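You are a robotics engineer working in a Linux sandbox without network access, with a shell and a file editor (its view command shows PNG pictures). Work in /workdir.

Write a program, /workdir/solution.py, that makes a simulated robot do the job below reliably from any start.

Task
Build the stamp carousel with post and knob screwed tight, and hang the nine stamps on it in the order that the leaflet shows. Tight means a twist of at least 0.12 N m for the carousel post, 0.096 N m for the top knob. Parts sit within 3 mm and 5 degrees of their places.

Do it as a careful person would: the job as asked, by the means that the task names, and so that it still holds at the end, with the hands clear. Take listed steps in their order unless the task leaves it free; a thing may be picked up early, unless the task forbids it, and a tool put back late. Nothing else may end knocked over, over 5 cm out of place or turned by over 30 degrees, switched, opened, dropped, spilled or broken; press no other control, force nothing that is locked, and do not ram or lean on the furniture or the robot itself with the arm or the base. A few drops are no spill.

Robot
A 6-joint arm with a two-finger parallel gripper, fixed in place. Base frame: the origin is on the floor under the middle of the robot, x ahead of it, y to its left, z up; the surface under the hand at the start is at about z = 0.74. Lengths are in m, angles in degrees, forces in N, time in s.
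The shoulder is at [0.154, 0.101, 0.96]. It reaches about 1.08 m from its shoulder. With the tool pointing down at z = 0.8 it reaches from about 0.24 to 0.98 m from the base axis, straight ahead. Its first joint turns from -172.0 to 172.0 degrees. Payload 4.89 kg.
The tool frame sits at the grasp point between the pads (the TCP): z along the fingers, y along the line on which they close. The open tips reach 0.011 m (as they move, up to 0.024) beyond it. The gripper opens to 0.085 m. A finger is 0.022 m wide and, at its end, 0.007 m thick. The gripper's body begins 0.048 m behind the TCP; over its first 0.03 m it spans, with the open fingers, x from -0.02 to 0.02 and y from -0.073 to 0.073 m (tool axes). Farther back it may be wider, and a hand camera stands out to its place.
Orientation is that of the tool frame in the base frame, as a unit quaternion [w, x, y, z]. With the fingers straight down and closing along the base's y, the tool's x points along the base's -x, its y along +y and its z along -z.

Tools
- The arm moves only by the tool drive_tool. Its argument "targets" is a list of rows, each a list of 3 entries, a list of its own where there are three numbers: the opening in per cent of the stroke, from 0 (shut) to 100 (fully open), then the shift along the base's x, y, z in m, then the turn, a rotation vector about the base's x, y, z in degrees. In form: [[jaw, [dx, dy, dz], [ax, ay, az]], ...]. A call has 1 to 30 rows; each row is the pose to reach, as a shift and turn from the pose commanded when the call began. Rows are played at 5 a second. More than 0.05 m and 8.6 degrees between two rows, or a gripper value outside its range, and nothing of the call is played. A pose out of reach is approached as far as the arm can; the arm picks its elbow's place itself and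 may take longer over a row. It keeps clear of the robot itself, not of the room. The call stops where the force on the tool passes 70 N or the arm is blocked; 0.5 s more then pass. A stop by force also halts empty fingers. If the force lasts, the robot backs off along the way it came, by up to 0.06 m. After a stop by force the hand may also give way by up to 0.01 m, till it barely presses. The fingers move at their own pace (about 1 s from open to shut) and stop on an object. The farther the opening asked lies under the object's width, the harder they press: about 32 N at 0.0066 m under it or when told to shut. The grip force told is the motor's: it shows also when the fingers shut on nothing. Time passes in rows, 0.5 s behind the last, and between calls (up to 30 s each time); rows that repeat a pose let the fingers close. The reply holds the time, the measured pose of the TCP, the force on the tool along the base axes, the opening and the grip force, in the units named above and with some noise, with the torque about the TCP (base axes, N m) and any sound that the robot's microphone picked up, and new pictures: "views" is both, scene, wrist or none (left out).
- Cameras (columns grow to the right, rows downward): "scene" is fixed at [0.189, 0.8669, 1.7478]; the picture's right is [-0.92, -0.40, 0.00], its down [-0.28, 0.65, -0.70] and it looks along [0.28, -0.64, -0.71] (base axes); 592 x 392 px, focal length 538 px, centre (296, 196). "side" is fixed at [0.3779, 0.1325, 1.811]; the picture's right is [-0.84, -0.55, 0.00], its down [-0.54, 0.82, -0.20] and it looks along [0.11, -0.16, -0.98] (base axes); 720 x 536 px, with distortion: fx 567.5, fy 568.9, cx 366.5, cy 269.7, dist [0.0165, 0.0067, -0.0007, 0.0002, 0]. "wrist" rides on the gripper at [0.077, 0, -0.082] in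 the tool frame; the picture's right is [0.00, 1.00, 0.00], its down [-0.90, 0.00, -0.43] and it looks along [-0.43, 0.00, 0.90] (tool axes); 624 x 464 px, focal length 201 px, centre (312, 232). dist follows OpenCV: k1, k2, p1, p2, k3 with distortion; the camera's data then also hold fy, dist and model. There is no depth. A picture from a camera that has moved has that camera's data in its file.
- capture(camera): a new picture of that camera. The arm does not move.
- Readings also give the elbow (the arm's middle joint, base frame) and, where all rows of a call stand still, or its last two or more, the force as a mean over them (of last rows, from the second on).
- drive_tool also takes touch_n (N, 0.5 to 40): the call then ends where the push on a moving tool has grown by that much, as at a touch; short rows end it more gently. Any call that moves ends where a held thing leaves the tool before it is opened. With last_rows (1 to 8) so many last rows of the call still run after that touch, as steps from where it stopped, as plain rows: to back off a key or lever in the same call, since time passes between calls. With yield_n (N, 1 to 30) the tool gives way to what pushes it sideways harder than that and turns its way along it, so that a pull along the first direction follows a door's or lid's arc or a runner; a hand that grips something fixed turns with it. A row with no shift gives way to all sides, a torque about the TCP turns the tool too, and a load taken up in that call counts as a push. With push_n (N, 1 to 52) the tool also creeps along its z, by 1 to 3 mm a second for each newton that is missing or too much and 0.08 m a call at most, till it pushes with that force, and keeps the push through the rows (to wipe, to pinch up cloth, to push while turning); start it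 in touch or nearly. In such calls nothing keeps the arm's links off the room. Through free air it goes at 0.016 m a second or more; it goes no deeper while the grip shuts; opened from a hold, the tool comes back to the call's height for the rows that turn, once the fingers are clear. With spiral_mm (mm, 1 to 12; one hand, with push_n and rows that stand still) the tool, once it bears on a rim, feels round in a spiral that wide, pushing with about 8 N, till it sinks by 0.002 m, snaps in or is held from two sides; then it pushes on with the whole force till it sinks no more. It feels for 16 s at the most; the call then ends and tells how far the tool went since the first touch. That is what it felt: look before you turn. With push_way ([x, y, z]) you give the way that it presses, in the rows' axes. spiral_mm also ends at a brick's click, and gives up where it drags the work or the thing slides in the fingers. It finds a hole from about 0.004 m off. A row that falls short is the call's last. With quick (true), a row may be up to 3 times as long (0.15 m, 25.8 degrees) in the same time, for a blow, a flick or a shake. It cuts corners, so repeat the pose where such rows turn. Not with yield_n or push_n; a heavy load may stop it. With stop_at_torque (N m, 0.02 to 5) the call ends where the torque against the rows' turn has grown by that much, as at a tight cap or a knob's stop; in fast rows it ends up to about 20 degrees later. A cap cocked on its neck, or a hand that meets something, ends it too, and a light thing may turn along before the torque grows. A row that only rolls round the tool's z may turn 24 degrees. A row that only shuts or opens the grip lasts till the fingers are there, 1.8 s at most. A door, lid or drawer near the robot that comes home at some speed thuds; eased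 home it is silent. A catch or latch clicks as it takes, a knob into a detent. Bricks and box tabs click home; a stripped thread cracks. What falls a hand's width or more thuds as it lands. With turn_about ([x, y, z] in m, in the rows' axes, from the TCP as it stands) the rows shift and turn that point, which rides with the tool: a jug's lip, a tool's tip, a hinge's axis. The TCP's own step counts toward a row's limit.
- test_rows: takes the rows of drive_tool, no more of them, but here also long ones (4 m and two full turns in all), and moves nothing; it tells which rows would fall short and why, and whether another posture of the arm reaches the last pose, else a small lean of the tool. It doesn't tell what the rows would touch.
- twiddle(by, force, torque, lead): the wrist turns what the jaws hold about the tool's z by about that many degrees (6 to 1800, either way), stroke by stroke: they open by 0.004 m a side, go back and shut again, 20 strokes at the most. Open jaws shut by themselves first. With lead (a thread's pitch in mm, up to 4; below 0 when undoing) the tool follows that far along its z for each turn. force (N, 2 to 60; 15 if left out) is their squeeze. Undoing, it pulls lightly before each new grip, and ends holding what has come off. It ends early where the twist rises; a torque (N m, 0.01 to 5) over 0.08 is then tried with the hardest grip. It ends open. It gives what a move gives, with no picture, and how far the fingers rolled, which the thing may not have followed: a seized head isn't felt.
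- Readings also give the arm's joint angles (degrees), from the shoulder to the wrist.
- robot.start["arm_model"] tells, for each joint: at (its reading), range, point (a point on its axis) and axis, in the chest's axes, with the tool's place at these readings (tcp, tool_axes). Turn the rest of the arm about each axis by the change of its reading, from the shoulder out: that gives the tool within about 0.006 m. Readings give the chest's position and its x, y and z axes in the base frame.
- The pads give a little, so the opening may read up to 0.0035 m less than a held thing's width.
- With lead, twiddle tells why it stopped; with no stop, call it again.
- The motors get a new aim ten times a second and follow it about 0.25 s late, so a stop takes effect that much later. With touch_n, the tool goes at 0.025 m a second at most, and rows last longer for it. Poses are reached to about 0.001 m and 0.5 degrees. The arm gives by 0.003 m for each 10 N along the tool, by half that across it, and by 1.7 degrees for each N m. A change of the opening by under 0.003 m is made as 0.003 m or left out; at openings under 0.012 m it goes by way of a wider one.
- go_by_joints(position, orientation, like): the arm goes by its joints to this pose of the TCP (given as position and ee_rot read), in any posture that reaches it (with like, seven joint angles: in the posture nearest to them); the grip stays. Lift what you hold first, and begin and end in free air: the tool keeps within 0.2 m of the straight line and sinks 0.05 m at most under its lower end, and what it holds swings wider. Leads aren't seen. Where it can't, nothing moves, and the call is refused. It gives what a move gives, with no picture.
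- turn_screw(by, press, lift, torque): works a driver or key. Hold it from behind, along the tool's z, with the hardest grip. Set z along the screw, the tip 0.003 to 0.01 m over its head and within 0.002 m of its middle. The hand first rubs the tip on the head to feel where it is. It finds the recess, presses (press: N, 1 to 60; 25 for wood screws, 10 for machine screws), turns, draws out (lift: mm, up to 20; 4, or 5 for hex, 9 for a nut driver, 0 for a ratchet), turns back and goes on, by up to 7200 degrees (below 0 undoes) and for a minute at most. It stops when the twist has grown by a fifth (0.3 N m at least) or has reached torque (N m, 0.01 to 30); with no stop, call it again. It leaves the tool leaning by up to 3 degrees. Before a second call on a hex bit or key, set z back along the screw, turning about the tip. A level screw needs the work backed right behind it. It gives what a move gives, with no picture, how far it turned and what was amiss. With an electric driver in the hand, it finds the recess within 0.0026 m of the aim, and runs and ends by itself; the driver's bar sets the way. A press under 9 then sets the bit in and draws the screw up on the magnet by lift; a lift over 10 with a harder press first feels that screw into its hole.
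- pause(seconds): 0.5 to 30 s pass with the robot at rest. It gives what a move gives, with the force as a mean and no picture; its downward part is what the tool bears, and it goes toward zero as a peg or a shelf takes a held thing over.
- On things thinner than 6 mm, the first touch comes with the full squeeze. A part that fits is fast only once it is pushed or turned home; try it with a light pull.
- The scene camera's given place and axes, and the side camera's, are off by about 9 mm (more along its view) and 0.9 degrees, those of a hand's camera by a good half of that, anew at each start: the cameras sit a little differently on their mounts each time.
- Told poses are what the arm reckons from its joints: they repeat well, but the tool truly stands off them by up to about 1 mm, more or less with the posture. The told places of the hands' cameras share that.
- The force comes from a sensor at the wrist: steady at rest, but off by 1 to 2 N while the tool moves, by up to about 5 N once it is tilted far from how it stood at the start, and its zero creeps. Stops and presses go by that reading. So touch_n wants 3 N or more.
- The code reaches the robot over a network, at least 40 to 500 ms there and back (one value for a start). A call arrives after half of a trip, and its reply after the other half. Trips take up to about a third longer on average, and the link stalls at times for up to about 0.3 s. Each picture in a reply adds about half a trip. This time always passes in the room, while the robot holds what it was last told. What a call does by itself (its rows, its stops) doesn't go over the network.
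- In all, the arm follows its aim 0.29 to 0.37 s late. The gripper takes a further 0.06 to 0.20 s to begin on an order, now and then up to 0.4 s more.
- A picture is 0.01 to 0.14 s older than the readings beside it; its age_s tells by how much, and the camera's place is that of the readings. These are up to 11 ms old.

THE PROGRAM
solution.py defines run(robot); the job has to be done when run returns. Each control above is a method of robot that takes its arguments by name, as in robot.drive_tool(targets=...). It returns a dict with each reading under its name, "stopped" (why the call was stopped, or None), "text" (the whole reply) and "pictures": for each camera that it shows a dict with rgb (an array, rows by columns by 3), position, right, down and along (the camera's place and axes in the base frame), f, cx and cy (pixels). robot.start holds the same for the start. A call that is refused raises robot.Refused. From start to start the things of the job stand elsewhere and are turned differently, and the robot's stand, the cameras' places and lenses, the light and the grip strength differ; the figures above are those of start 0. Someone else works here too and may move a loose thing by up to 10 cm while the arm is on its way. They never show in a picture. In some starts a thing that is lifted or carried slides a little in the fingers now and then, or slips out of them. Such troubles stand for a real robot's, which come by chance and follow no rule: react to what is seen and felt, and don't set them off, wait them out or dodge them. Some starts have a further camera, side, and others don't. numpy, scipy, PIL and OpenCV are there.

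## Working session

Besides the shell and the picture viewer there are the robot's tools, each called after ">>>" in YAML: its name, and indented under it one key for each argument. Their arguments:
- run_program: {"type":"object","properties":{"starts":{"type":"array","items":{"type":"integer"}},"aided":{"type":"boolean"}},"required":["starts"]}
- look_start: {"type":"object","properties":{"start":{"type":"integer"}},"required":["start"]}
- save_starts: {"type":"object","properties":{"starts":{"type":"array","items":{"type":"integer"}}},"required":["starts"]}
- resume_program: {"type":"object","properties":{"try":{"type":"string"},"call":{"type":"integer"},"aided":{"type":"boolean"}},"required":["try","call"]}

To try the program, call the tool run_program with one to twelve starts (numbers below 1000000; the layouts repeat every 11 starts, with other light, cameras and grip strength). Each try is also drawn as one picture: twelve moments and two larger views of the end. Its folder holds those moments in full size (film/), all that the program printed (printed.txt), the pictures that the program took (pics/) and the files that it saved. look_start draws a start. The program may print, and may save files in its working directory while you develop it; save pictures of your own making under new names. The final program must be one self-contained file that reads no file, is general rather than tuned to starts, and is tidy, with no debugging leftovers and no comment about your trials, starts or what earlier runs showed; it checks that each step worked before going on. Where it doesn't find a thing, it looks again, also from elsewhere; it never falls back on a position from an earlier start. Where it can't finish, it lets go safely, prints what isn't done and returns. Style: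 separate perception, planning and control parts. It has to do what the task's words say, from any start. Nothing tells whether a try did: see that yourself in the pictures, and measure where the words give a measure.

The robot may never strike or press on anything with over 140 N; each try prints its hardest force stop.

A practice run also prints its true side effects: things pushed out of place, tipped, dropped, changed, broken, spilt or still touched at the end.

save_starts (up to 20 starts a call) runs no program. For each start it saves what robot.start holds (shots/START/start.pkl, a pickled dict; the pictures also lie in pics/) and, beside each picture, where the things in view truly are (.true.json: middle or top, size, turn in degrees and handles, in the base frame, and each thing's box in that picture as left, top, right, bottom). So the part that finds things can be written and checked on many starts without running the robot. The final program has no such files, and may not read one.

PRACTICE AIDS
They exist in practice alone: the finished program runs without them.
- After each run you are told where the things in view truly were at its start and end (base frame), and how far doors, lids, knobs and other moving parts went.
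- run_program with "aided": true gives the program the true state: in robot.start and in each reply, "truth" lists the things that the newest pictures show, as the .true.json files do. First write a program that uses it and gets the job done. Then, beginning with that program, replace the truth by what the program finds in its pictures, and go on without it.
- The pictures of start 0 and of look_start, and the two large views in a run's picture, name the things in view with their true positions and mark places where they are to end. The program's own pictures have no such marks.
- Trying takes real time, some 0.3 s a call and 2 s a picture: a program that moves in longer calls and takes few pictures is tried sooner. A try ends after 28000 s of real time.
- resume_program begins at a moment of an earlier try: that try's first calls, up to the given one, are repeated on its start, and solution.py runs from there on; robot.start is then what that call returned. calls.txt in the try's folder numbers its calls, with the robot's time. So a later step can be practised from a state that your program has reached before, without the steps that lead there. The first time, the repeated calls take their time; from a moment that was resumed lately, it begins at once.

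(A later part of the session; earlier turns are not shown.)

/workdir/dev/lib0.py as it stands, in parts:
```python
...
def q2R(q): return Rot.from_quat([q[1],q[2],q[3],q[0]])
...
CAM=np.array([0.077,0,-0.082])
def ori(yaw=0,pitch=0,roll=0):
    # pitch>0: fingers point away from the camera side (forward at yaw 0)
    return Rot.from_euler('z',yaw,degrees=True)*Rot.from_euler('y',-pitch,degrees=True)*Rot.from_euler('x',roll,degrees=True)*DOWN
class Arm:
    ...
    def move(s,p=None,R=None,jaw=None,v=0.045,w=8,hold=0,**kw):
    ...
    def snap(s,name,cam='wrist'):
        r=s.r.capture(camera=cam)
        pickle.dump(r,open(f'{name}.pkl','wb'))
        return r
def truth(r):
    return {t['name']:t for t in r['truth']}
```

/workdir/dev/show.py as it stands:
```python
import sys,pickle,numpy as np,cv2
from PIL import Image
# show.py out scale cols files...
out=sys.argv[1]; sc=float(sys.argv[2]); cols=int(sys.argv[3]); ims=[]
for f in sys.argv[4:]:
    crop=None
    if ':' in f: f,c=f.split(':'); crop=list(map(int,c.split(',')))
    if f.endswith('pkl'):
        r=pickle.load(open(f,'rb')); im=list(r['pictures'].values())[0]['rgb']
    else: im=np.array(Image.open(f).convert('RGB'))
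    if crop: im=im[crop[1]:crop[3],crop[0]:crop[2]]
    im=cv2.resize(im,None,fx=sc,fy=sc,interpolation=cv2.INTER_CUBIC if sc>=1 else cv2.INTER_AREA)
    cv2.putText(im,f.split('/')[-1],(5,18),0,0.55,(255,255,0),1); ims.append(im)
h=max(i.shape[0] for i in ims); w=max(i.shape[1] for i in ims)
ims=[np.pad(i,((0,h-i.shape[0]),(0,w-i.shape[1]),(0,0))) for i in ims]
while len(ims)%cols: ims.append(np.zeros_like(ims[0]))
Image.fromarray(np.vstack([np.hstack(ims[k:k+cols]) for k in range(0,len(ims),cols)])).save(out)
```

View /workdir/viz/a.png

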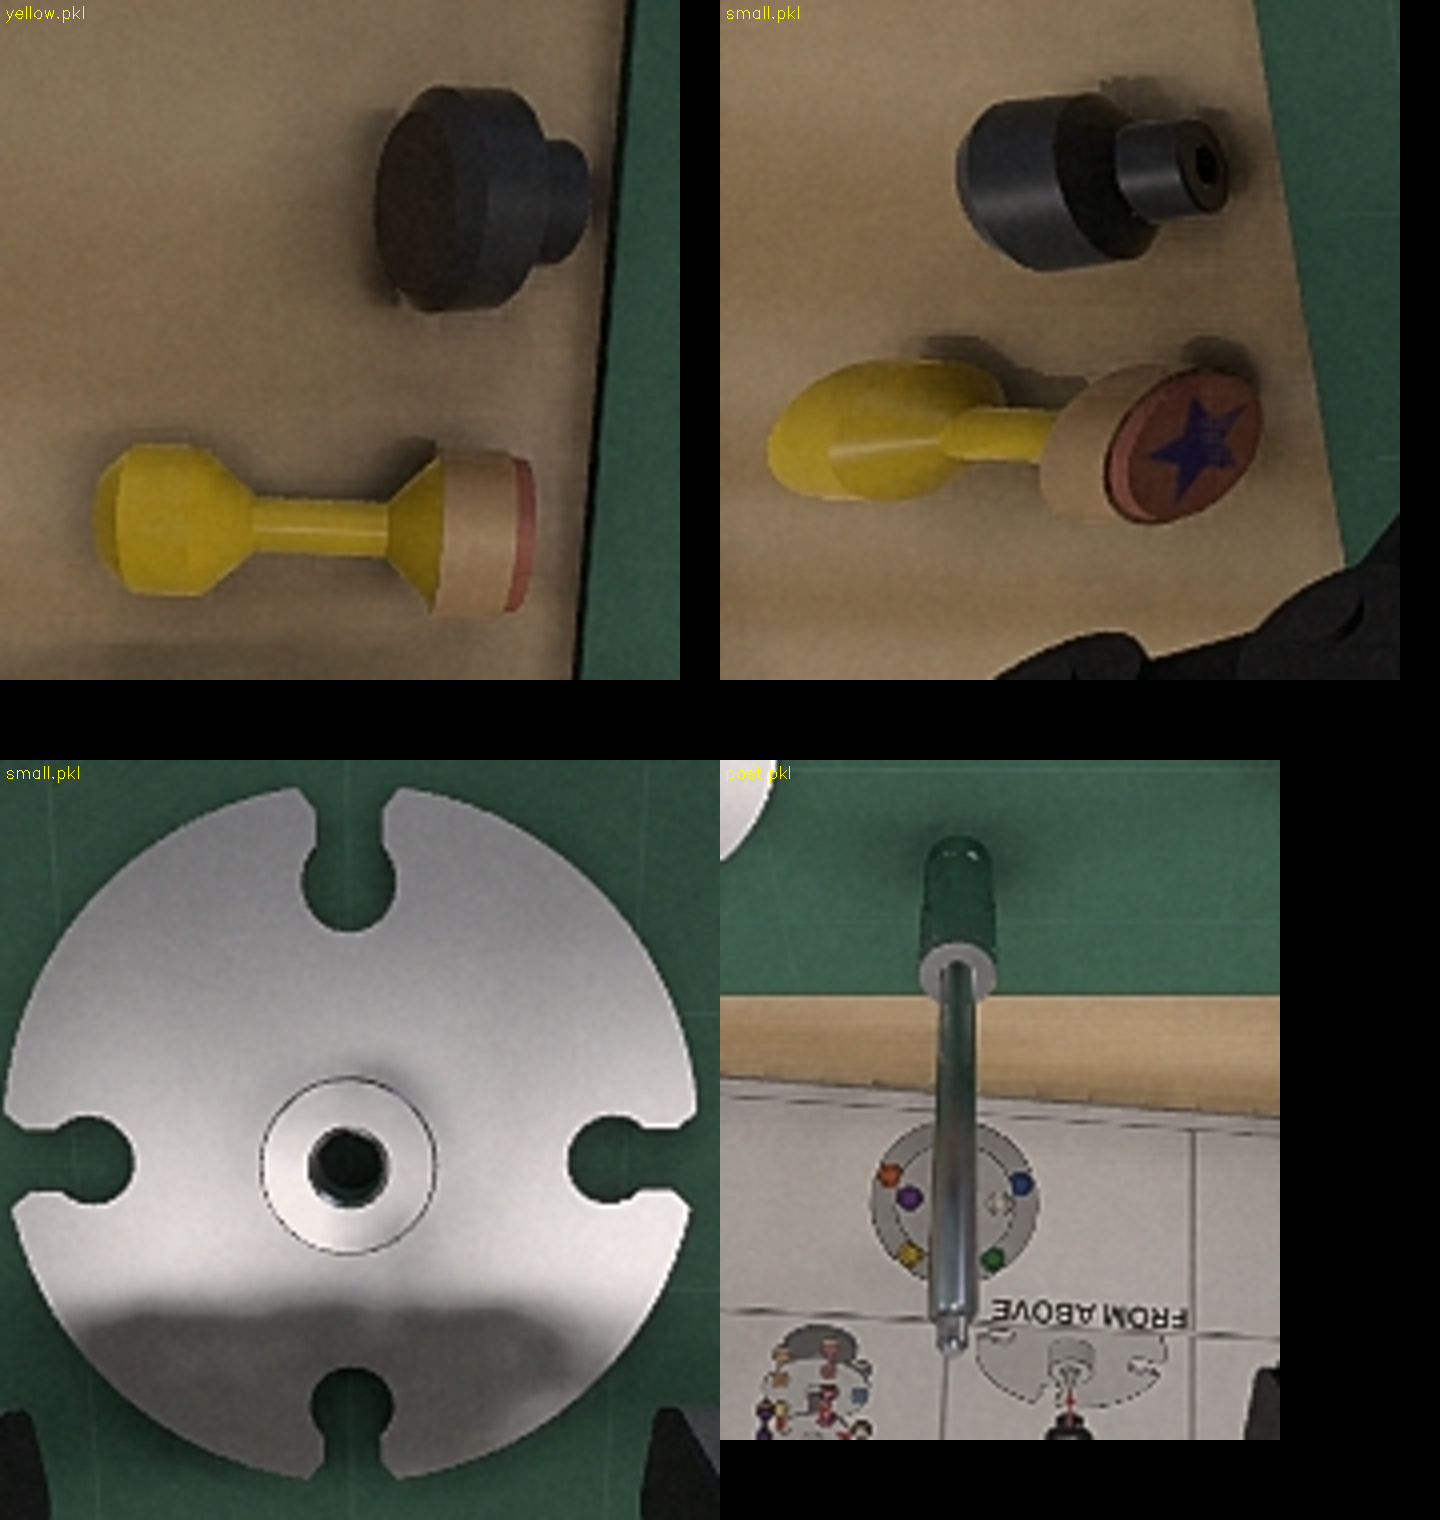

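View /workdir/viz/b.png

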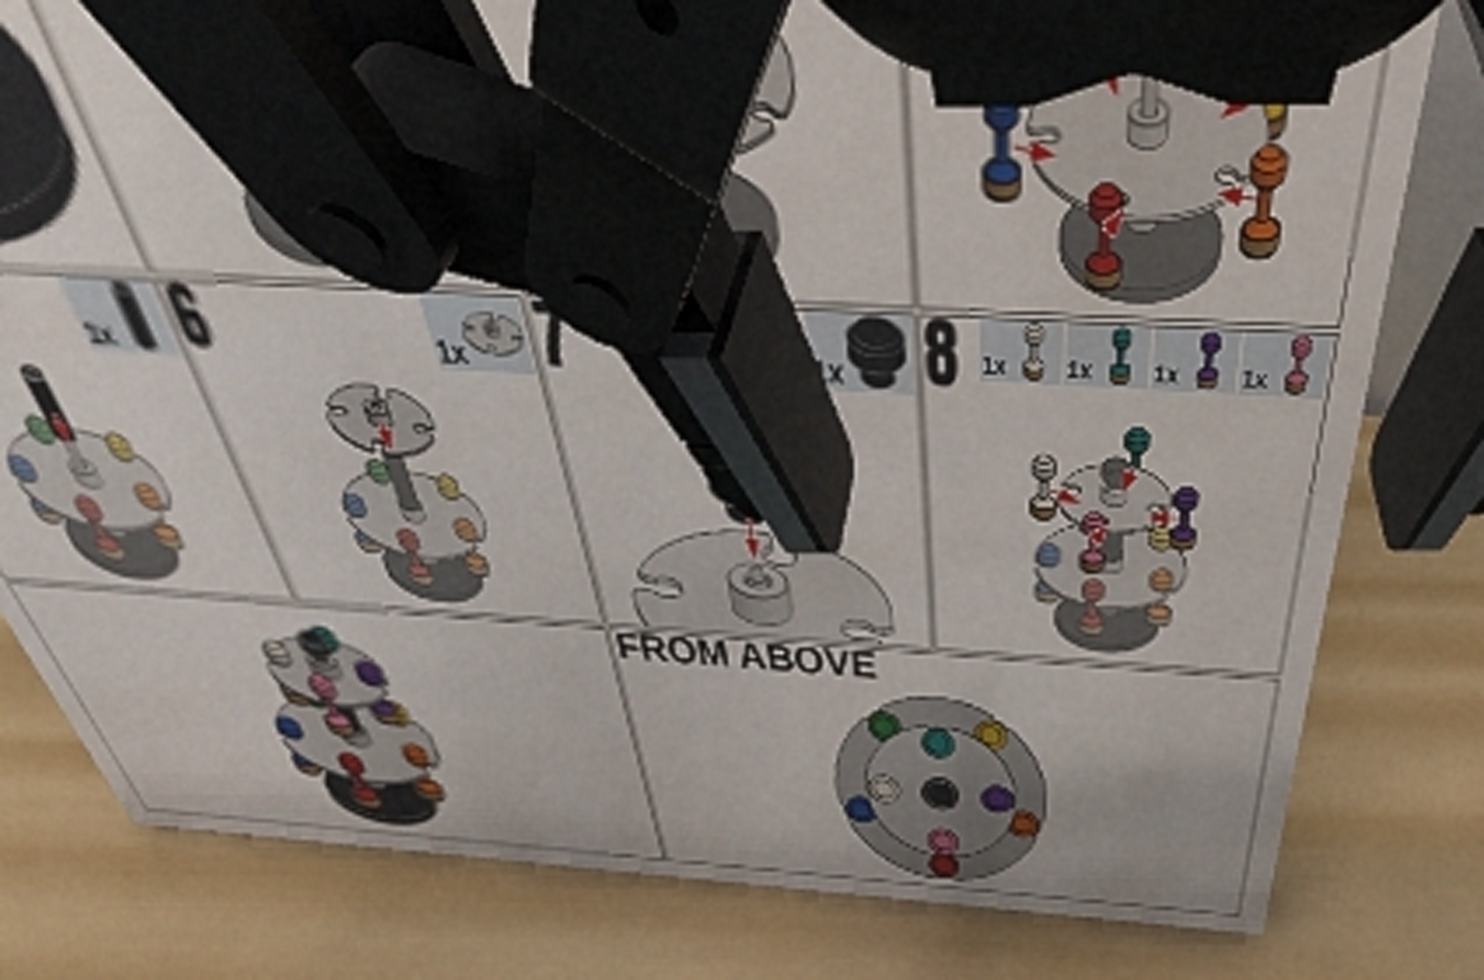

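View /workdir/runs/003_start0/film.png

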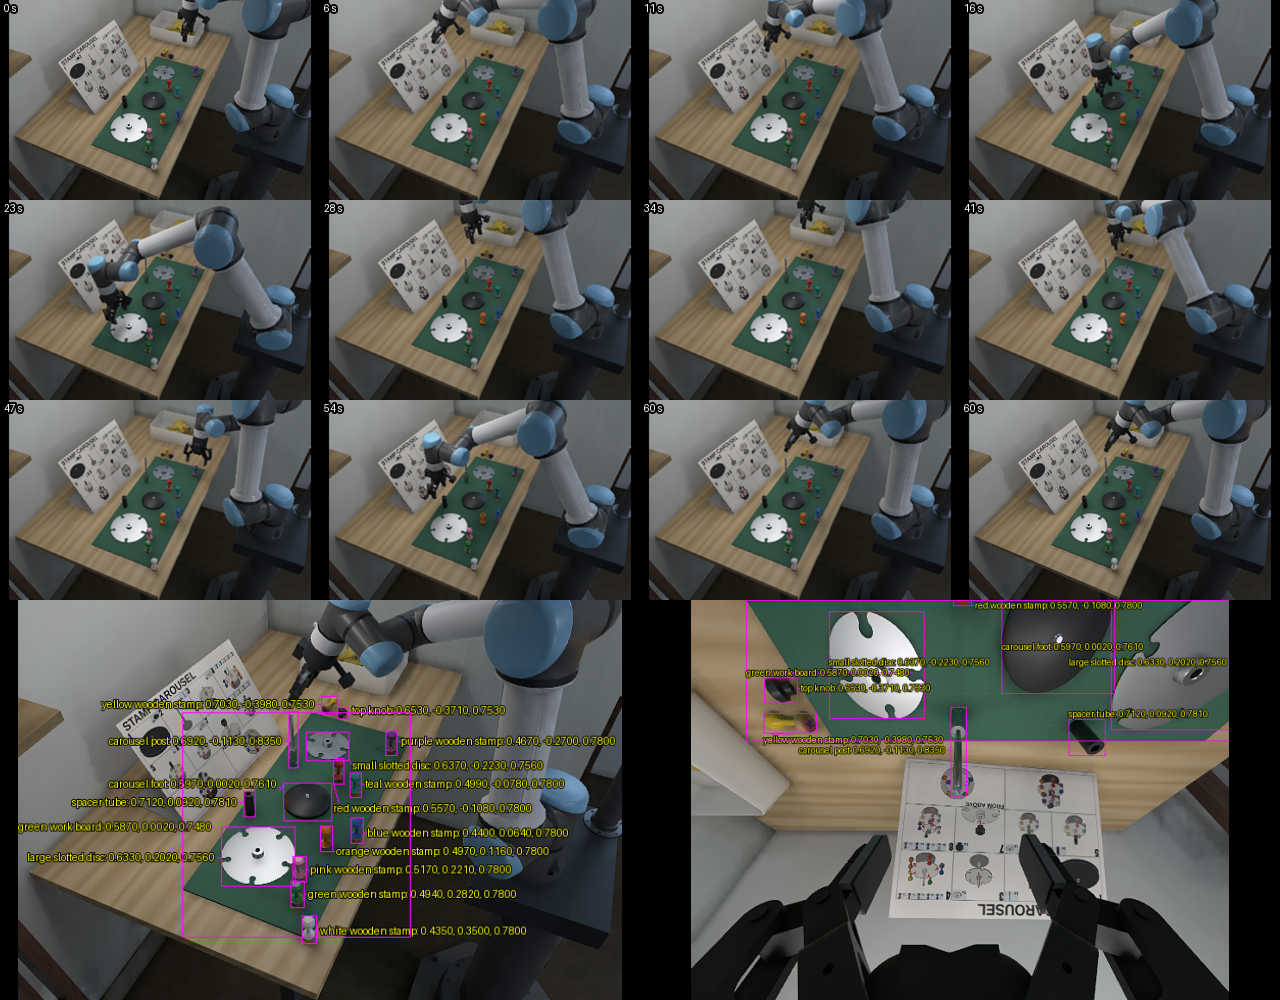

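```bash
cd /workdir; cat > dev/e2.py <<'E'
def run(robot):
    a=Arm(robot)
    T=truth(robot.start); c=lambda n:np.array(T[n]['centre'])
    def look(name,target,dist,yaw,pitch,up=0.1,roll=0,safe=0.99):
        R=ori(yaw,pitch,roll); al=R.apply([-0.43,0,0.903]); dn=R.apply([-0.903,0,-0.43])
        d=al-up*dn; d/=np.linalg.norm(d)
        cam=np.array(target)-dist*d; p=cam-R.apply(CAM)
        a.move([*a.p[:2],max(a.p[2],safe)]); a.move([p[0],p[1],max(p[2],safe)],R); r=a.move(p,R,hold=2)
        print(name,p.round(4),r['position'],r['joint angles'])
        a.snap(name)
    L=c('large slotted disc')
    for i,(yaw,pitch,dist,up) in enumerate([(0,-25,0.2,0),(0,0,0.22,0.2),(-80,-10,0.2,0.1),(-150,-20,0.2,0.1),(-80,10,0.24,0.3),(0,-10,0.3,0.1),(80,-10,0.2,0.1),(150,-15,0.2,0.2),(80,10,0.24,0.3)]):
        look(f'cal{i}',L,dist,yaw,pitch,up,safe=0.9)
    a.move([0.5,0.1,1.0],ori())
    f=c('carousel foot')
    look('postside',c('carousel post')+[0,0,0.01],0.19,0,50,0.3,safe=1.0)
    a.move(a.p+[-0.05,0,0.05])
    look('footside',[f[0],f[1],0.77],0.16,0,25,0.1,safe=1.0)
    look('spacerside',c('spacer tube'),0.16,10,20,0.2,safe=1.0)
    a.move([*a.p[:2],1.0]); a.move([0.5,0.1,1.1],ori())
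    for j in (60,35,28,12,0):
        a.move(jaw=j,hold=5); print(j,a.last['width'],a.last['grasp_force']); a.snap(f'jaw{j}')
    a.move(jaw=100,hold=5)
    a.move([0.62,0.05,1.25]); 
    a.move([0.55,0.05,1.45],ori(0,80),hold=2); print(a.last['position'],a.last['joint angles']); a.snap('hand0','side')
    a.move(R=ori(0,80)*Rot.from_euler('z',90,degrees=True),hold=2); a.snap('hand1','side'); print(a.last['joint angles'])
    a.move(R=a.R*Rot.from_euler('z',80,degrees=True),hold=2); a.snap('hand2','side'); print(a.last['joint angles'])
    a.move(jaw=28,hold=5); a.snap('hand3','side')
    a.move(R=a.R*Rot.from_euler('z',-80,degrees=True),hold=2); a.snap('hand4','side')
E
cat dev/lib0.py dev/e2.py > solution.py
```

```text
(no output)
```

>>> run_program:
  starts: [0]
  aided: true

```text
start 0: the program ran to its end; ended at 103 s after 74 calls; force stops 0; side effects: none; picture: runs/004_start0/film.png
truly, at the start (base frame, m): spacer tube middle [0.712, 0.092, 0.781], turned -90.0 degrees; large slotted disc middle [0.633, 0.202, 0.756], turned -90.0 degrees; red wooden stamp middle [0.557, -0.108, 0.78], turned 58.0 degrees; orange wooden stamp middle [0.497, 0.116, 0.78], turned 59.0 degrees; yellow wooden stamp middle [0.703, -0.398, 0.753], turned 177.0 degrees; green wooden stamp middle [0.494, 0.282, 0.78], turned -44.0 degrees; blue wooden stamp middle [0.44, 0.064, 0.78], turned -35.0 degrees; small slotted disc middle [0.637, -0.223, 0.756], turned -90.0 degrees; pink wooden stamp middle [0.517, 0.221, 0.78], turned 25.0 degrees; purple wooden stamp middle [0.467, -0.27, 0.78], turned -5.0 degrees; teal wooden stamp middle [0.499, -0.078, 0.78], turned -98.0 degrees; white wooden stamp middle [0.435, 0.35, 0.78], turned -32.0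 degrees; carousel post middle [0.692, -0.113, 0.835], turned -90.0 degrees; top knob middle [0.653, -0.371, 0.753], turned -159.0 degrees; carousel foot middle [0.597, 0.002, 0.761], turned -90.0 degrees; green work board middle [0.587, 0.002, 0.748], turned -90.0 degrees
truly, at the end (base frame, m): spacer tube middle [0.712, 0.092, 0.781], turned -90.0 degrees; large slotted disc middle [0.633, 0.202, 0.756], turned -90.0 degrees; red wooden stamp middle [0.557, -0.108, 0.78], turned 58.0 degrees; orange wooden stamp middle [0.497, 0.116, 0.78], turned 59.0 degrees; yellow wooden stamp middle [0.703, -0.398, 0.753], turned 177.0 degrees; green wooden stamp middle [0.494, 0.282, 0.78], turned -44.0 degrees; blue wooden stamp middle [0.44, 0.064, 0.78], turned -35.0 degrees; small slotted disc middle [0.637, -0.223, 0.756], turned -90.0 degrees; pink wooden stamp middle [0.517, 0.221, 0.78], turned 25.0 degrees; purple wooden stamp middle [0.467, -0.27, 0.78], turned -5.0 degrees; teal wooden stamp middle [0.499, -0.078, 0.78], turned -98.0 degrees; white wooden stamp middle [0.435, 0.35, 0.78], turned -32.0 degrees; carousel post middle [0.692, -0.113, 0.835], turned -90.0 degrees; top knob middle [0.653, -0.371, 0.753], turned -159.0 degrees; blue stamp barrel middle [0.825, 0.152, 1.528], turned -90.0 degrees; red picture cap middle [0.837, 0.222, 1.513], turned -90.0 degrees
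cal0 [0.6665 0.202  0.8491] [0.6663, 0.2021, 0.8494] [5.4, 41.3, 0.0, 74.2, 90.5, 87.6, 5.1]
cal1 [0.6562 0.202  0.8873] [0.6557, 0.2018, 0.8874] [6.4, 25.8, 0.0, 97.2, 123.2, 89.9, 6.4]
cal2 [0.6378 0.1747 0.859 ] [0.6373, 0.1743, 0.859] [-0.1, 24.9, 0.0, 103.9, 126.9, 80.1, 79.7]
cal3 [0.5939 0.1794 0.8526] [0.5939, 0.1795, 0.8523] [0.4, 18.2, 0.0, 124.9, 160.6, 80.2, 151.7]
cal4 [0.6352 0.1893 0.9159] [0.6352, 0.1893, 0.916] [9.5, 22.1, 0.0, 98.5, 120.9, 100.0, 89.4]
cal5 [0.6438 0.202  0.9575] [0.6434, 0.2023, 0.9574] [6.2, 24.6, 0.0, 85.4, 100.0, 89.2, 6.3]
cal6 [0.6378 0.2293 0.859 ] [0.6381, 0.2289, 0.8592] [12.8, 29.6, 0.0, 95.4, 121.0, 99.1, -67.1]
cal7 [0.5844 0.2301 0.8568] [0.5842, 0.2299, 0.8566] [14.7, 21.2, 0.0, 115.3, 147.0, 100.6, -136.4]
cal8 [0.6352 0.2147 0.9159] [0.6348, 0.2149, 0.9166] [4.0, 20.2, 0.0, 101.9, 124.4, 80.5, -75.8]
postside [ 0.6419 -0.113   0.9498] [0.6415, -0.1128, 0.9503] [-34.8, 15.3, 0.0, 133.0, 192.6, 64.1, -24.2]
footside [0.5888 0.002  0.8418] [0.5888, 0.0021, 0.842] [-18.0, 17.4, 0.0, 134.2, 175.6, 82.6, -16.4]
spacerside [0.7224 0.0938 0.8627] [0.7219, 0.0937, 0.863] [-5.5, 28.0, 0.0, 107.3, 154.7, 84.7, -14.6]
60 0.0511 0.2
35 0.0304 0.0
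28 0.0246 0.0
12 0.0105 0.0
0 0.0 23.6
[0.5496, 0.0502, 1.4501] [-20.3, -26.3, 0.0, 108.5, 161.5, 69.9, -3.8]
[-20.2, -26.3, 0.0, 108.6, 161.7, 70.1, 86.2]
[-20.4, -26.3, 0.0, 108.6, 161.6, 69.9, 166.5]
```

```bash
cd /workdir; R=runs/004_start0; python3 dev/show.py viz/a.png 1 2 $R/hand{0,1,2,4}.pkl;  python3 dev/show.py viz/b.png 1 2 $R/{postside,footside,spacerside,jaw35,jaw12,jaw0}.pkl
```

```text
(no output)
```

View /workdir/viz/a.png

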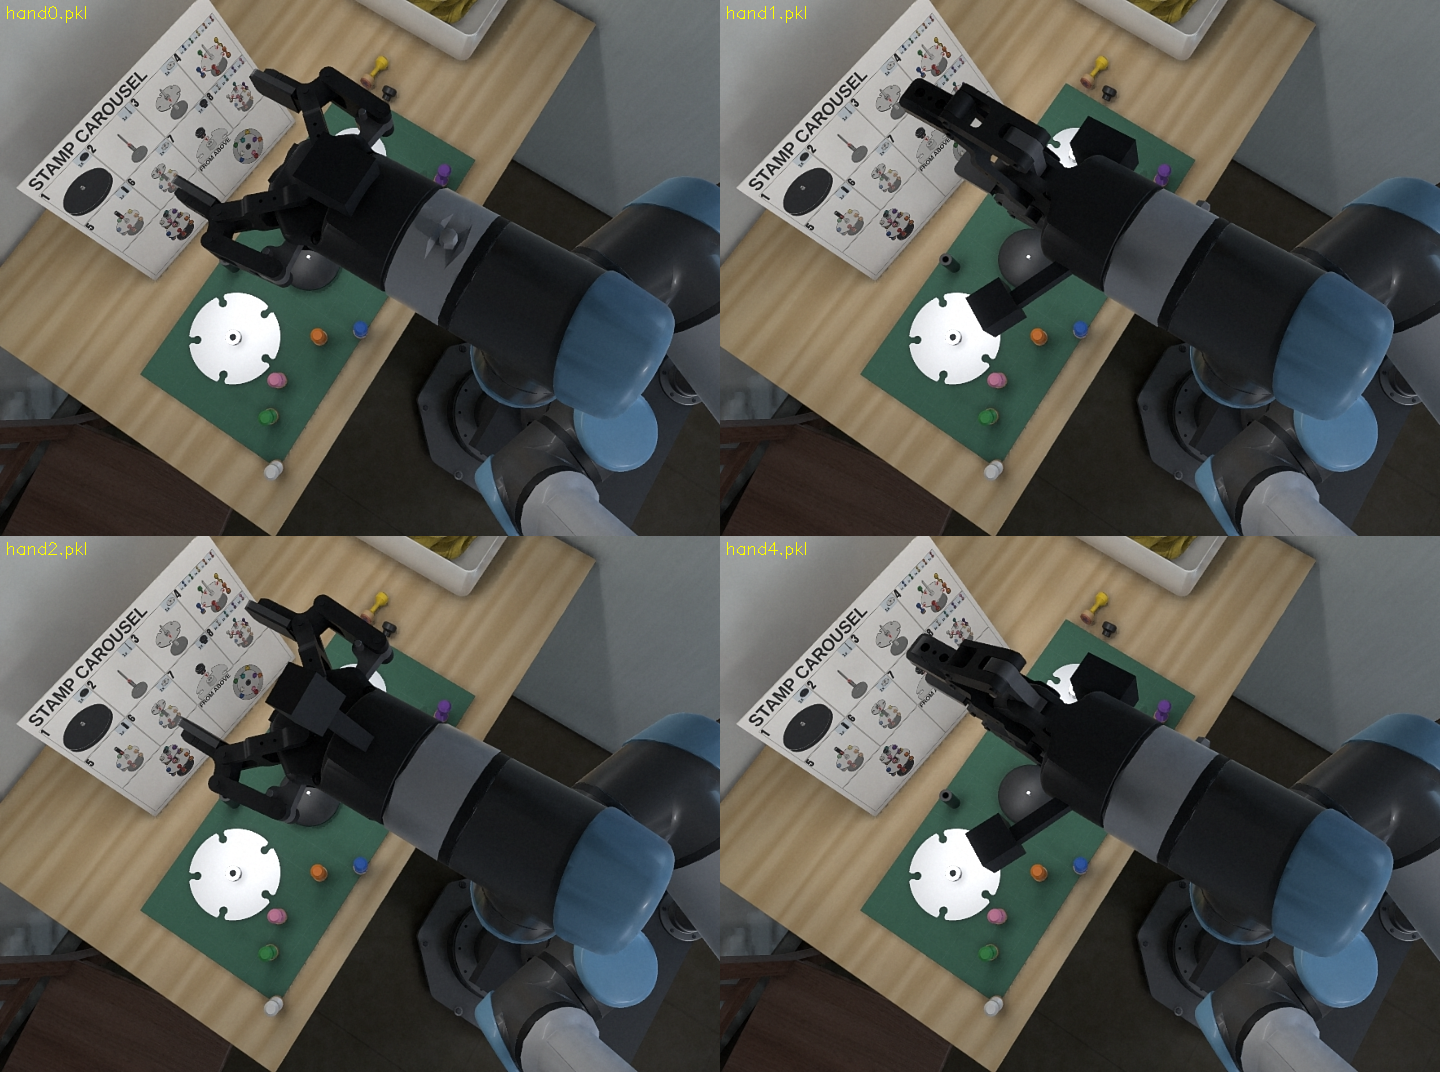

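View /workdir/viz/b.png

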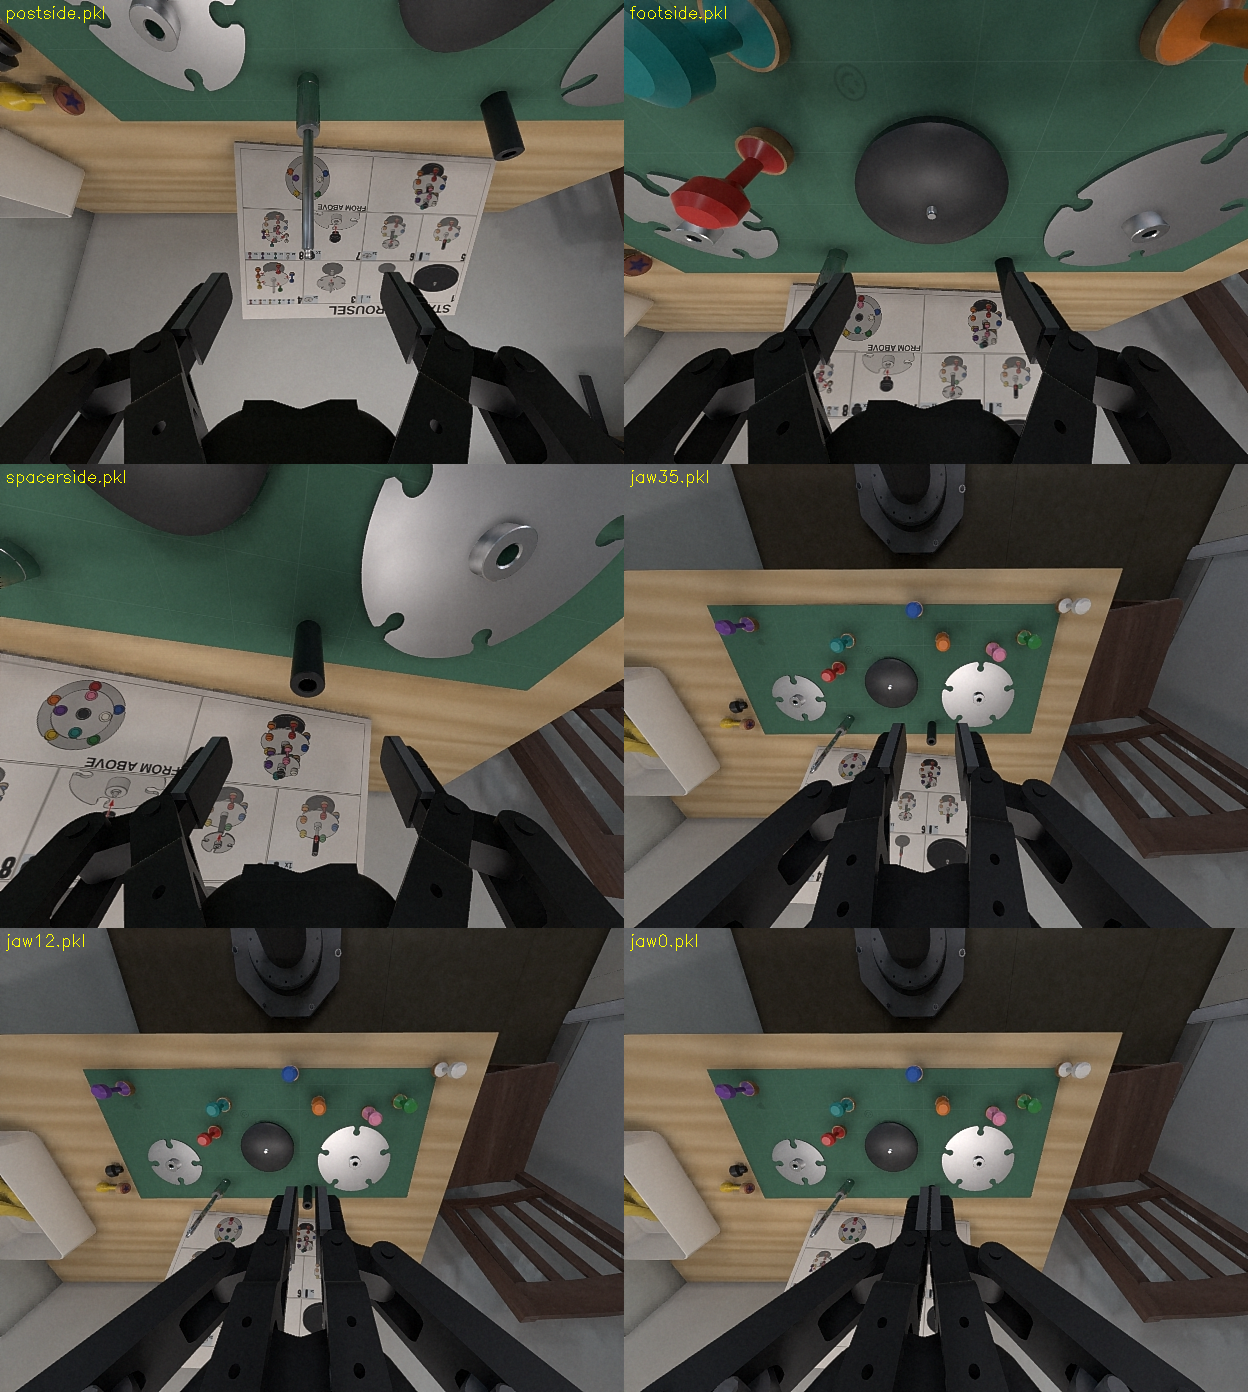

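```bash
cd /workdir; cat > /tmp/a.py <<'E'
import pickle,cv2,numpy as np,sys
sys.path.insert(0,'dev')
from lib0 import *
from PIL import Image
out=[]
for name,plane in (('hand1','xz'),('hand2','yz'),('hand0','yz'),('hand3','yz')):
    r=pickle.load(open(f'runs/004_start0/{name}.pkl','rb')); p=r['pictures']['side']
    R=q2R(r['ee_rot']); t=np.array(r['position'])
    s=0.0004
    u=np.arange(0.04,-0.30,-s); v=np.arange(-0.11,0.11,s)
    U,V=np.meshgrid(u,v)
    P=np.stack([V,0*U,U],-1) if plane=='xz' else np.stack([0*U,V,U],-1)
    X=R.apply(P.reshape(-1,3))+t-p['position']
    x=X@p['right']/(X@p['along']);y=X@p['down']/(X@p['along'])
    r2=x*x+y*y;k=1+0.0165*r2+0.0067*r2*r2
    im=cv2.remap(p['rgb'],(p['cx']+p['f']*x*k).reshape(U.shape).astype('f4'),(p['cy']+p['fy']*y*k).reshape(U.shape).astype('f4'),cv2.INTER_CUBIC)
    im=(255*(im/255.)**0.55).astype('u1')
    for z in np.arange(0.04,-0.3,-0.02):
        c=int((0.04-z)/s); im[:,c]=im[:,c]//2+np.array([127,127,0],'u1'); cv2.putText(im,f'{z*1000:.0f}',(c+2,12),0,0.4,(255,0,0))
    for z in np.arange(-0.1,0.11,0.02):
        c=int((z+0.11)/s); im[c]=im[c]//2+np.array([127,127,0],'u1'); cv2.putText(im,f'{z*1000:.0f}',(2,c-2),0,0.4,(255,0,0))
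    print(name,R.inv().apply(p['position']-t))
    out.append(im)
Image.fromarray(np.vstack([np.hstack(out[:2]),np.hstack(out[2:])])).save('viz/a.png')
E
python3 /tmp/a.py
```

```text
Traceback (most recent call last):
  File "/tmp/a.py", line 8, in <module>
    R=q2R(r['ee_rot']); t=np.array(r['position'])
          ~^^^^^^^^^^
KeyError: 'ee_rot'
```

View /workdir/viz/a.png

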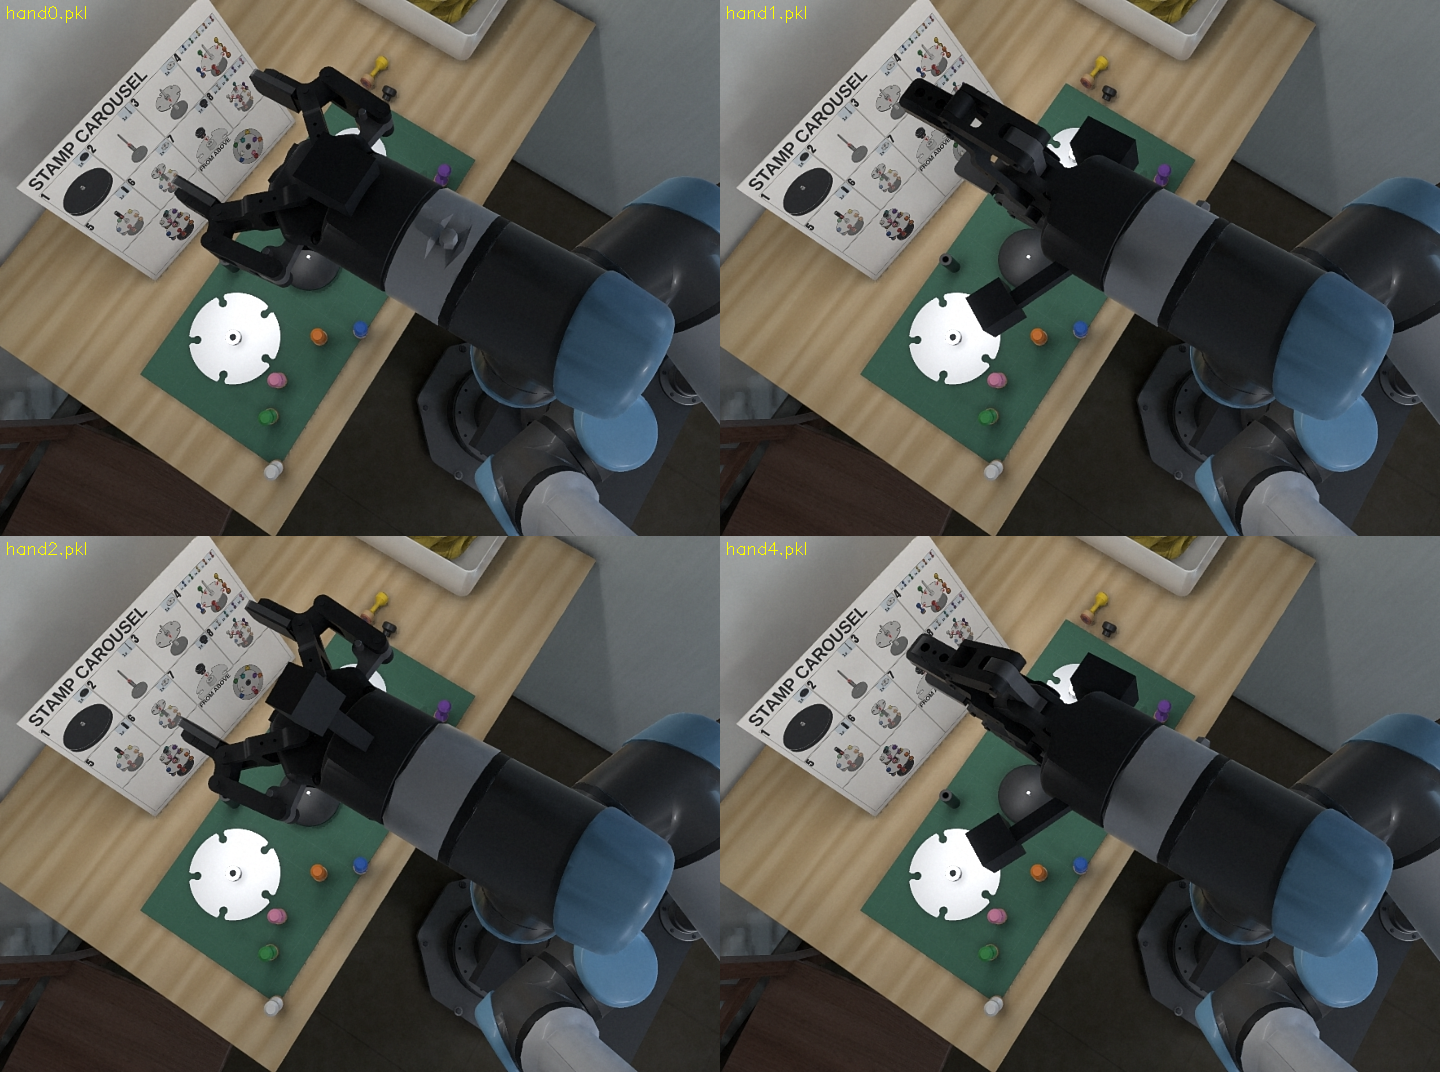

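```bash
cd /workdir; python3 - <<'E'
s=open('/tmp/a.py').read()
s=s.replace("R=q2R(r['ee_rot']); t=np.array(r['position'])","R=ori(0,80)*Rot.from_euler('z',{'hand0':0,'hand1':90,'hand2':170,'hand3':170}[name],degrees=True); t=np.array([0.55,0.05,1.45]); print(r.keys(), r['text'])")
open('/tmp/a.py','w').write(s)
E
python3 /tmp/a.py
```

```text
dict_keys(['stopped', 'text', 'taken', 'truth', 'pictures']) taken
hand1 [ 0.0825      0.32563075 -0.23217241]
dict_keys(['stopped', 'text', 'taken', 'truth', 'pictures']) taken
hand2 [ 0.33500966 -0.02470145 -0.23217241]
dict_keys(['stopped', 'text', 'taken', 'truth', 'pictures']) taken
hand0 [-0.32563075  0.0825     -0.23217241]
dict_keys(['stopped', 'text', 'taken', 'truth', 'pictures']) taken
hand3 [ 0.33500966 -0.02470145 -0.23217241]
```

View /workdir/viz/a.png

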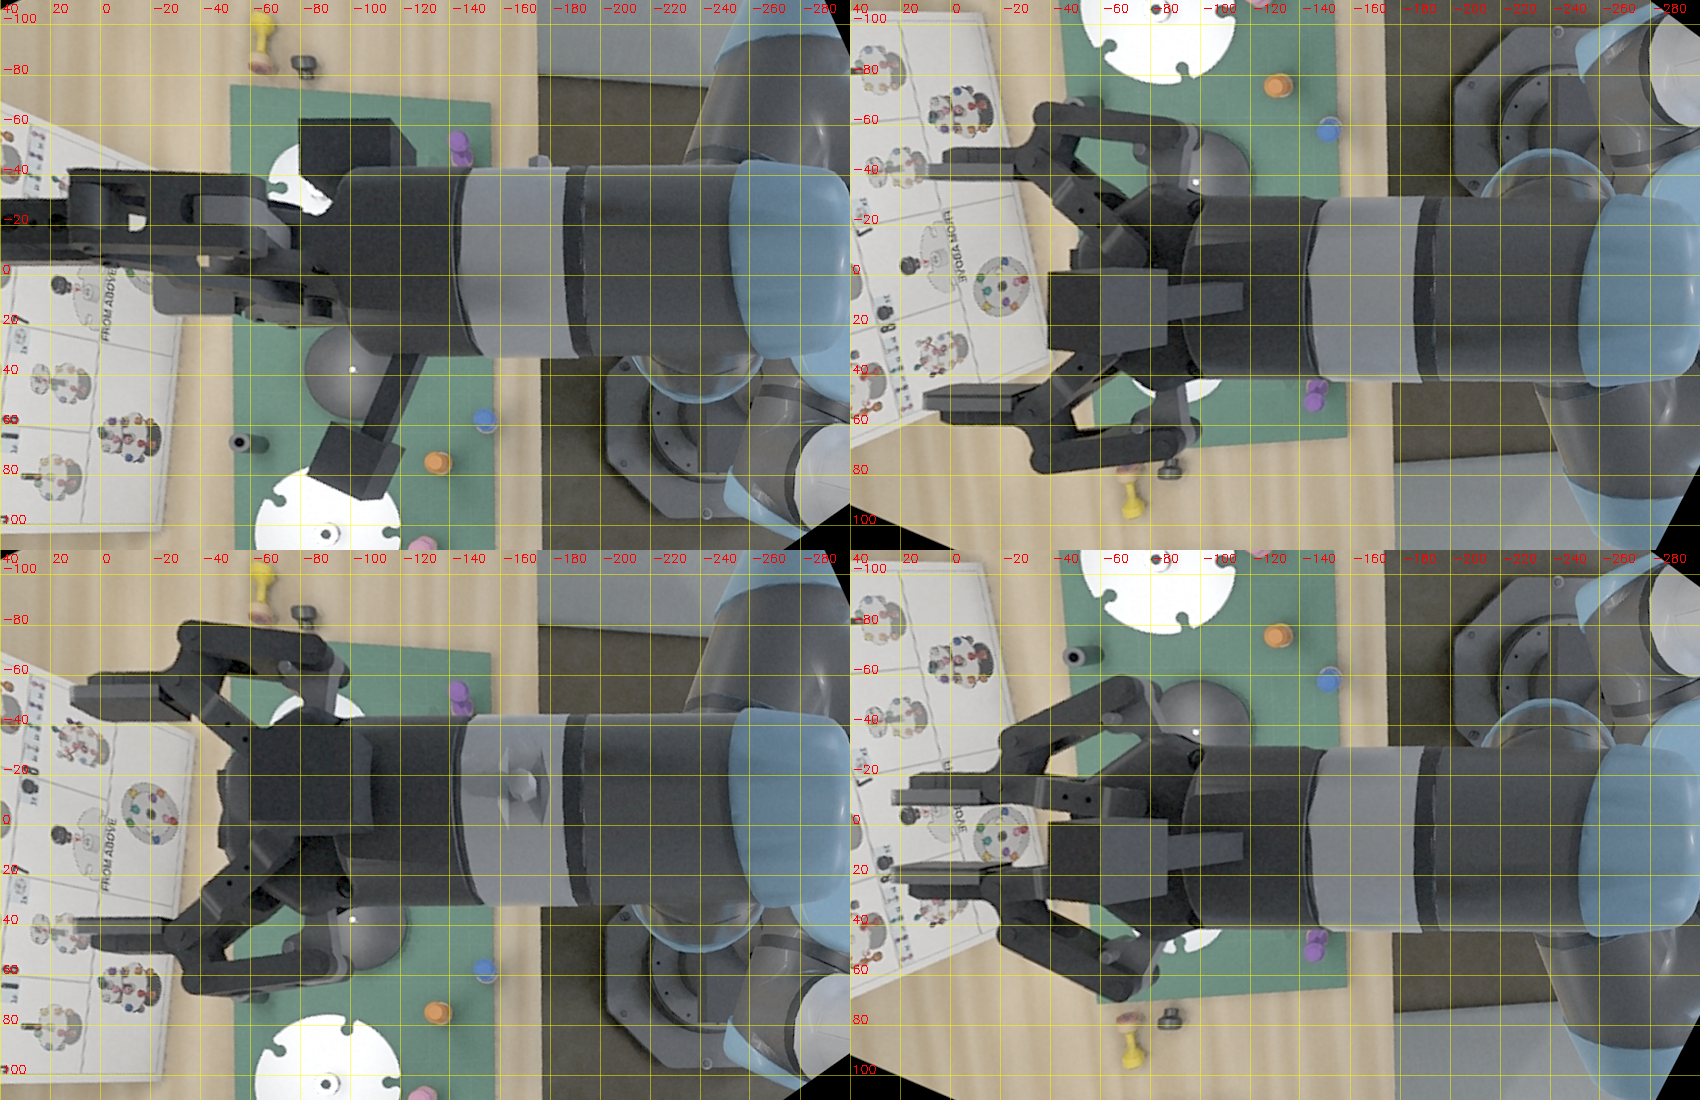

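```bash
cd /workdir; cat > dev/vis0.py <<'E'
import numpy as np, cv2, pickle, sys
from scipy.spatial.transform import Rotation as Rot
from scipy.optimize import least_squares
from scipy.ndimage import map_coordinates
from PIL import Image
class V:
    def __init__(s,f,cam='wrist'):
        p=pickle.load(open(f,'rb'))['pictures'][cam]
        s.rgb=p['rgb']; s.img=cv2.GaussianBlur(p['rgb'].astype('f4'),(0,0),0.6); s.f=p['f']; s.c=np.array([p['cx'],p['cy']])-0.5
        s.R0=Rot.from_matrix(np.stack([p['right'],p['down'],p['along']],1)).as_matrix(); s.t0=np.array(p['position']); s.set(np.zeros(6))
    def set(s,he):
        s.R=s.R0@Rot.from_rotvec(he[3:]).as_matrix(); s.t=s.t0+s.R0@he[:3]
    def proj(s,X):
        Y=(X-s.t)@s.R; return s.c+s.f*Y[...,:2]/Y[...,2:]
    def ray(s,q):
        q=np.asarray(q,float); d=np.concatenate([(q-s.c)/s.f,np.ones(q.shape[:-1]+(1,))],-1); return d@s.R.T
    def onz(s,q,z):
        d=s.ray(q); return s.t+d*((z-s.t[2])/d[...,2:])
    def edges(s,q,n,rng):
        k=np.arange(-rng-1,rng+1.01,0.5); P=q[:,None]+k[None,:,None]*n[:,None]
        pr=cv2.remap(s.img,P[...,0].astype('f4'),P[...,1].astype('f4'),cv2.INTER_CUBIC)
        g=np.linalg.norm(pr[:,2:]-pr[:,:-2],axis=-1); k=k[1:-1]
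        i=np.argmax(g[:,1:-1],1)+1; r=np.arange(len(q)); a,b,c=g[r,i-1],g[r,i],g[r,i+1]
        return k[i]+0.5*np.clip(0.5*(a-c)/np.minimum(a-2*b+c,-1e-6),-1,1),b
    def plane(s,o,u,v,nu,nv,px):
        U,W=np.meshgrid(np.arange(-nu,nu+1)*px,np.arange(-nv,nv+1)*px)
        q=s.proj(np.array(o)+U[...,None]*np.array(u)+W[...,None]*np.array(v)).astype('f4')
        return cv2.remap(s.rgb,q[...,0],q[...,1],cv2.INTER_CUBIC)
E
cat > /tmp/a.py <<'E'
import sys; sys.path.insert(0,'dev')
from vis0 import *
vs=[V(f'runs/004_start0/cal{i}.pkl') for i in range(9)]
a=np.radians(np.arange(0,360,2.)); a=a[np.abs((np.degrees(a)-180+36)%72-36)>9]
def pts(x,a): return np.stack([x[6]+x[9]*np.cos(a),x[7]+x[9]*np.sin(a),0*a+x[8]],-1)
x=np.array([0,0,0,0,0,0,0.633,0.202,0.749,0.085])
for rng in (10,6,3,2,2):
    obs=[]
    for v in vs:
        v.set(x[:6]); q=v.proj(pts(x,a)); t=v.proj(pts(x,a+0.01))-q; n=t[:,::-1]*[1,-1]; n/=np.linalg.norm(n,axis=1)[:,None]
        d,g=v.edges(q,n,rng); ok=(g>12)&(q[:,1]<268)&(q[:,1]>5)
        obs.append((ok,q+d[:,None]*n,n))
    def res(x):
        out=[]
        for v,(ok,m,n) in zip(vs,obs):
            v.set(x[:6]); out.append(((v.proj(pts(x,a))-m)*n).sum(1)[ok])
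        return np.concatenate(out)
    r=least_squares(res,x,loss='soft_l1',f_scale=0.3,x_scale=1e-3); x=r.x
    print(rng,(x[:3]*1000).round(2),np.degrees(x[3:6]).round(3),x[6:].round(5),np.median(np.abs(r.fun)),len(r.fun))
J=r.jac; print(np.sqrt(np.diag(np.linalg.inv(J.T@J)))*0.2*1000)
np.save('dev/he0.npy',x[:6])
v=vs[0]; 
Rm=np.array([[0,-0.9028,-0.4302],[1,0,0],[0,-0.4302,0.9028]]) # tool<-cam
print('cam in tool',np.array([0.0775,0,-0.0811])+Rm@x[:3])
v=V('runs/003_start0/large.pkl'); v.set(x[:6]); im=v.plane([x[6],x[7],x[8]],[0,1,0],[1,0,0],450,450,0.0002)
v=V('runs/003_start0/small.pkl'); v.set(x[:6]); im2=v.plane([0.637,-0.223,x[8]],[0,1,0],[1,0,0],330,450,0.0002)
for I in (im,im2):
  I[::25,:]=I[::25,:]*0.8+[50,50,0]; c=I.shape[1]//2%25; I[:,c::25]=I[:,c::25]*0.8+[50,50,0]
Image.fromarray(np.hstack([im,im2])).save('viz/a.png')
E
python3 /tmp/a.py
```

```text
10 [ 3.42 -0.14  3.59] [-0.042  0.035  0.198] [0.63129 0.20145 0.74914 0.08514] 0.09883910623263159 1063
6 [3.2  0.03 3.47] [-0.008  0.086  0.196] [0.63128 0.20147 0.74902 0.08529] 0.09110729020443156 1059
3 [3.23 0.03 3.47] [-0.008  0.08   0.196] [0.63128 0.20146 0.74901 0.08529] 0.0904023835206144 1060
2 [3.22 0.03 3.47] [-0.008  0.081  0.196] [0.63128 0.20147 0.74901 0.08529] 0.09036177512899204 1060
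2 [3.22 0.03 3.48] [-0.008  0.081  0.195] [0.63128 0.20146 0.74902 0.08529] 0.09025549014266904 1060
[0.11240419 0.10499679 0.11506125 0.43628471 0.46877168 0.37808377
 0.01102337 0.01022847 0.07793824 0.05851005]
cam in tool [ 0.07597451  0.0032224  -0.0779708 ]
```

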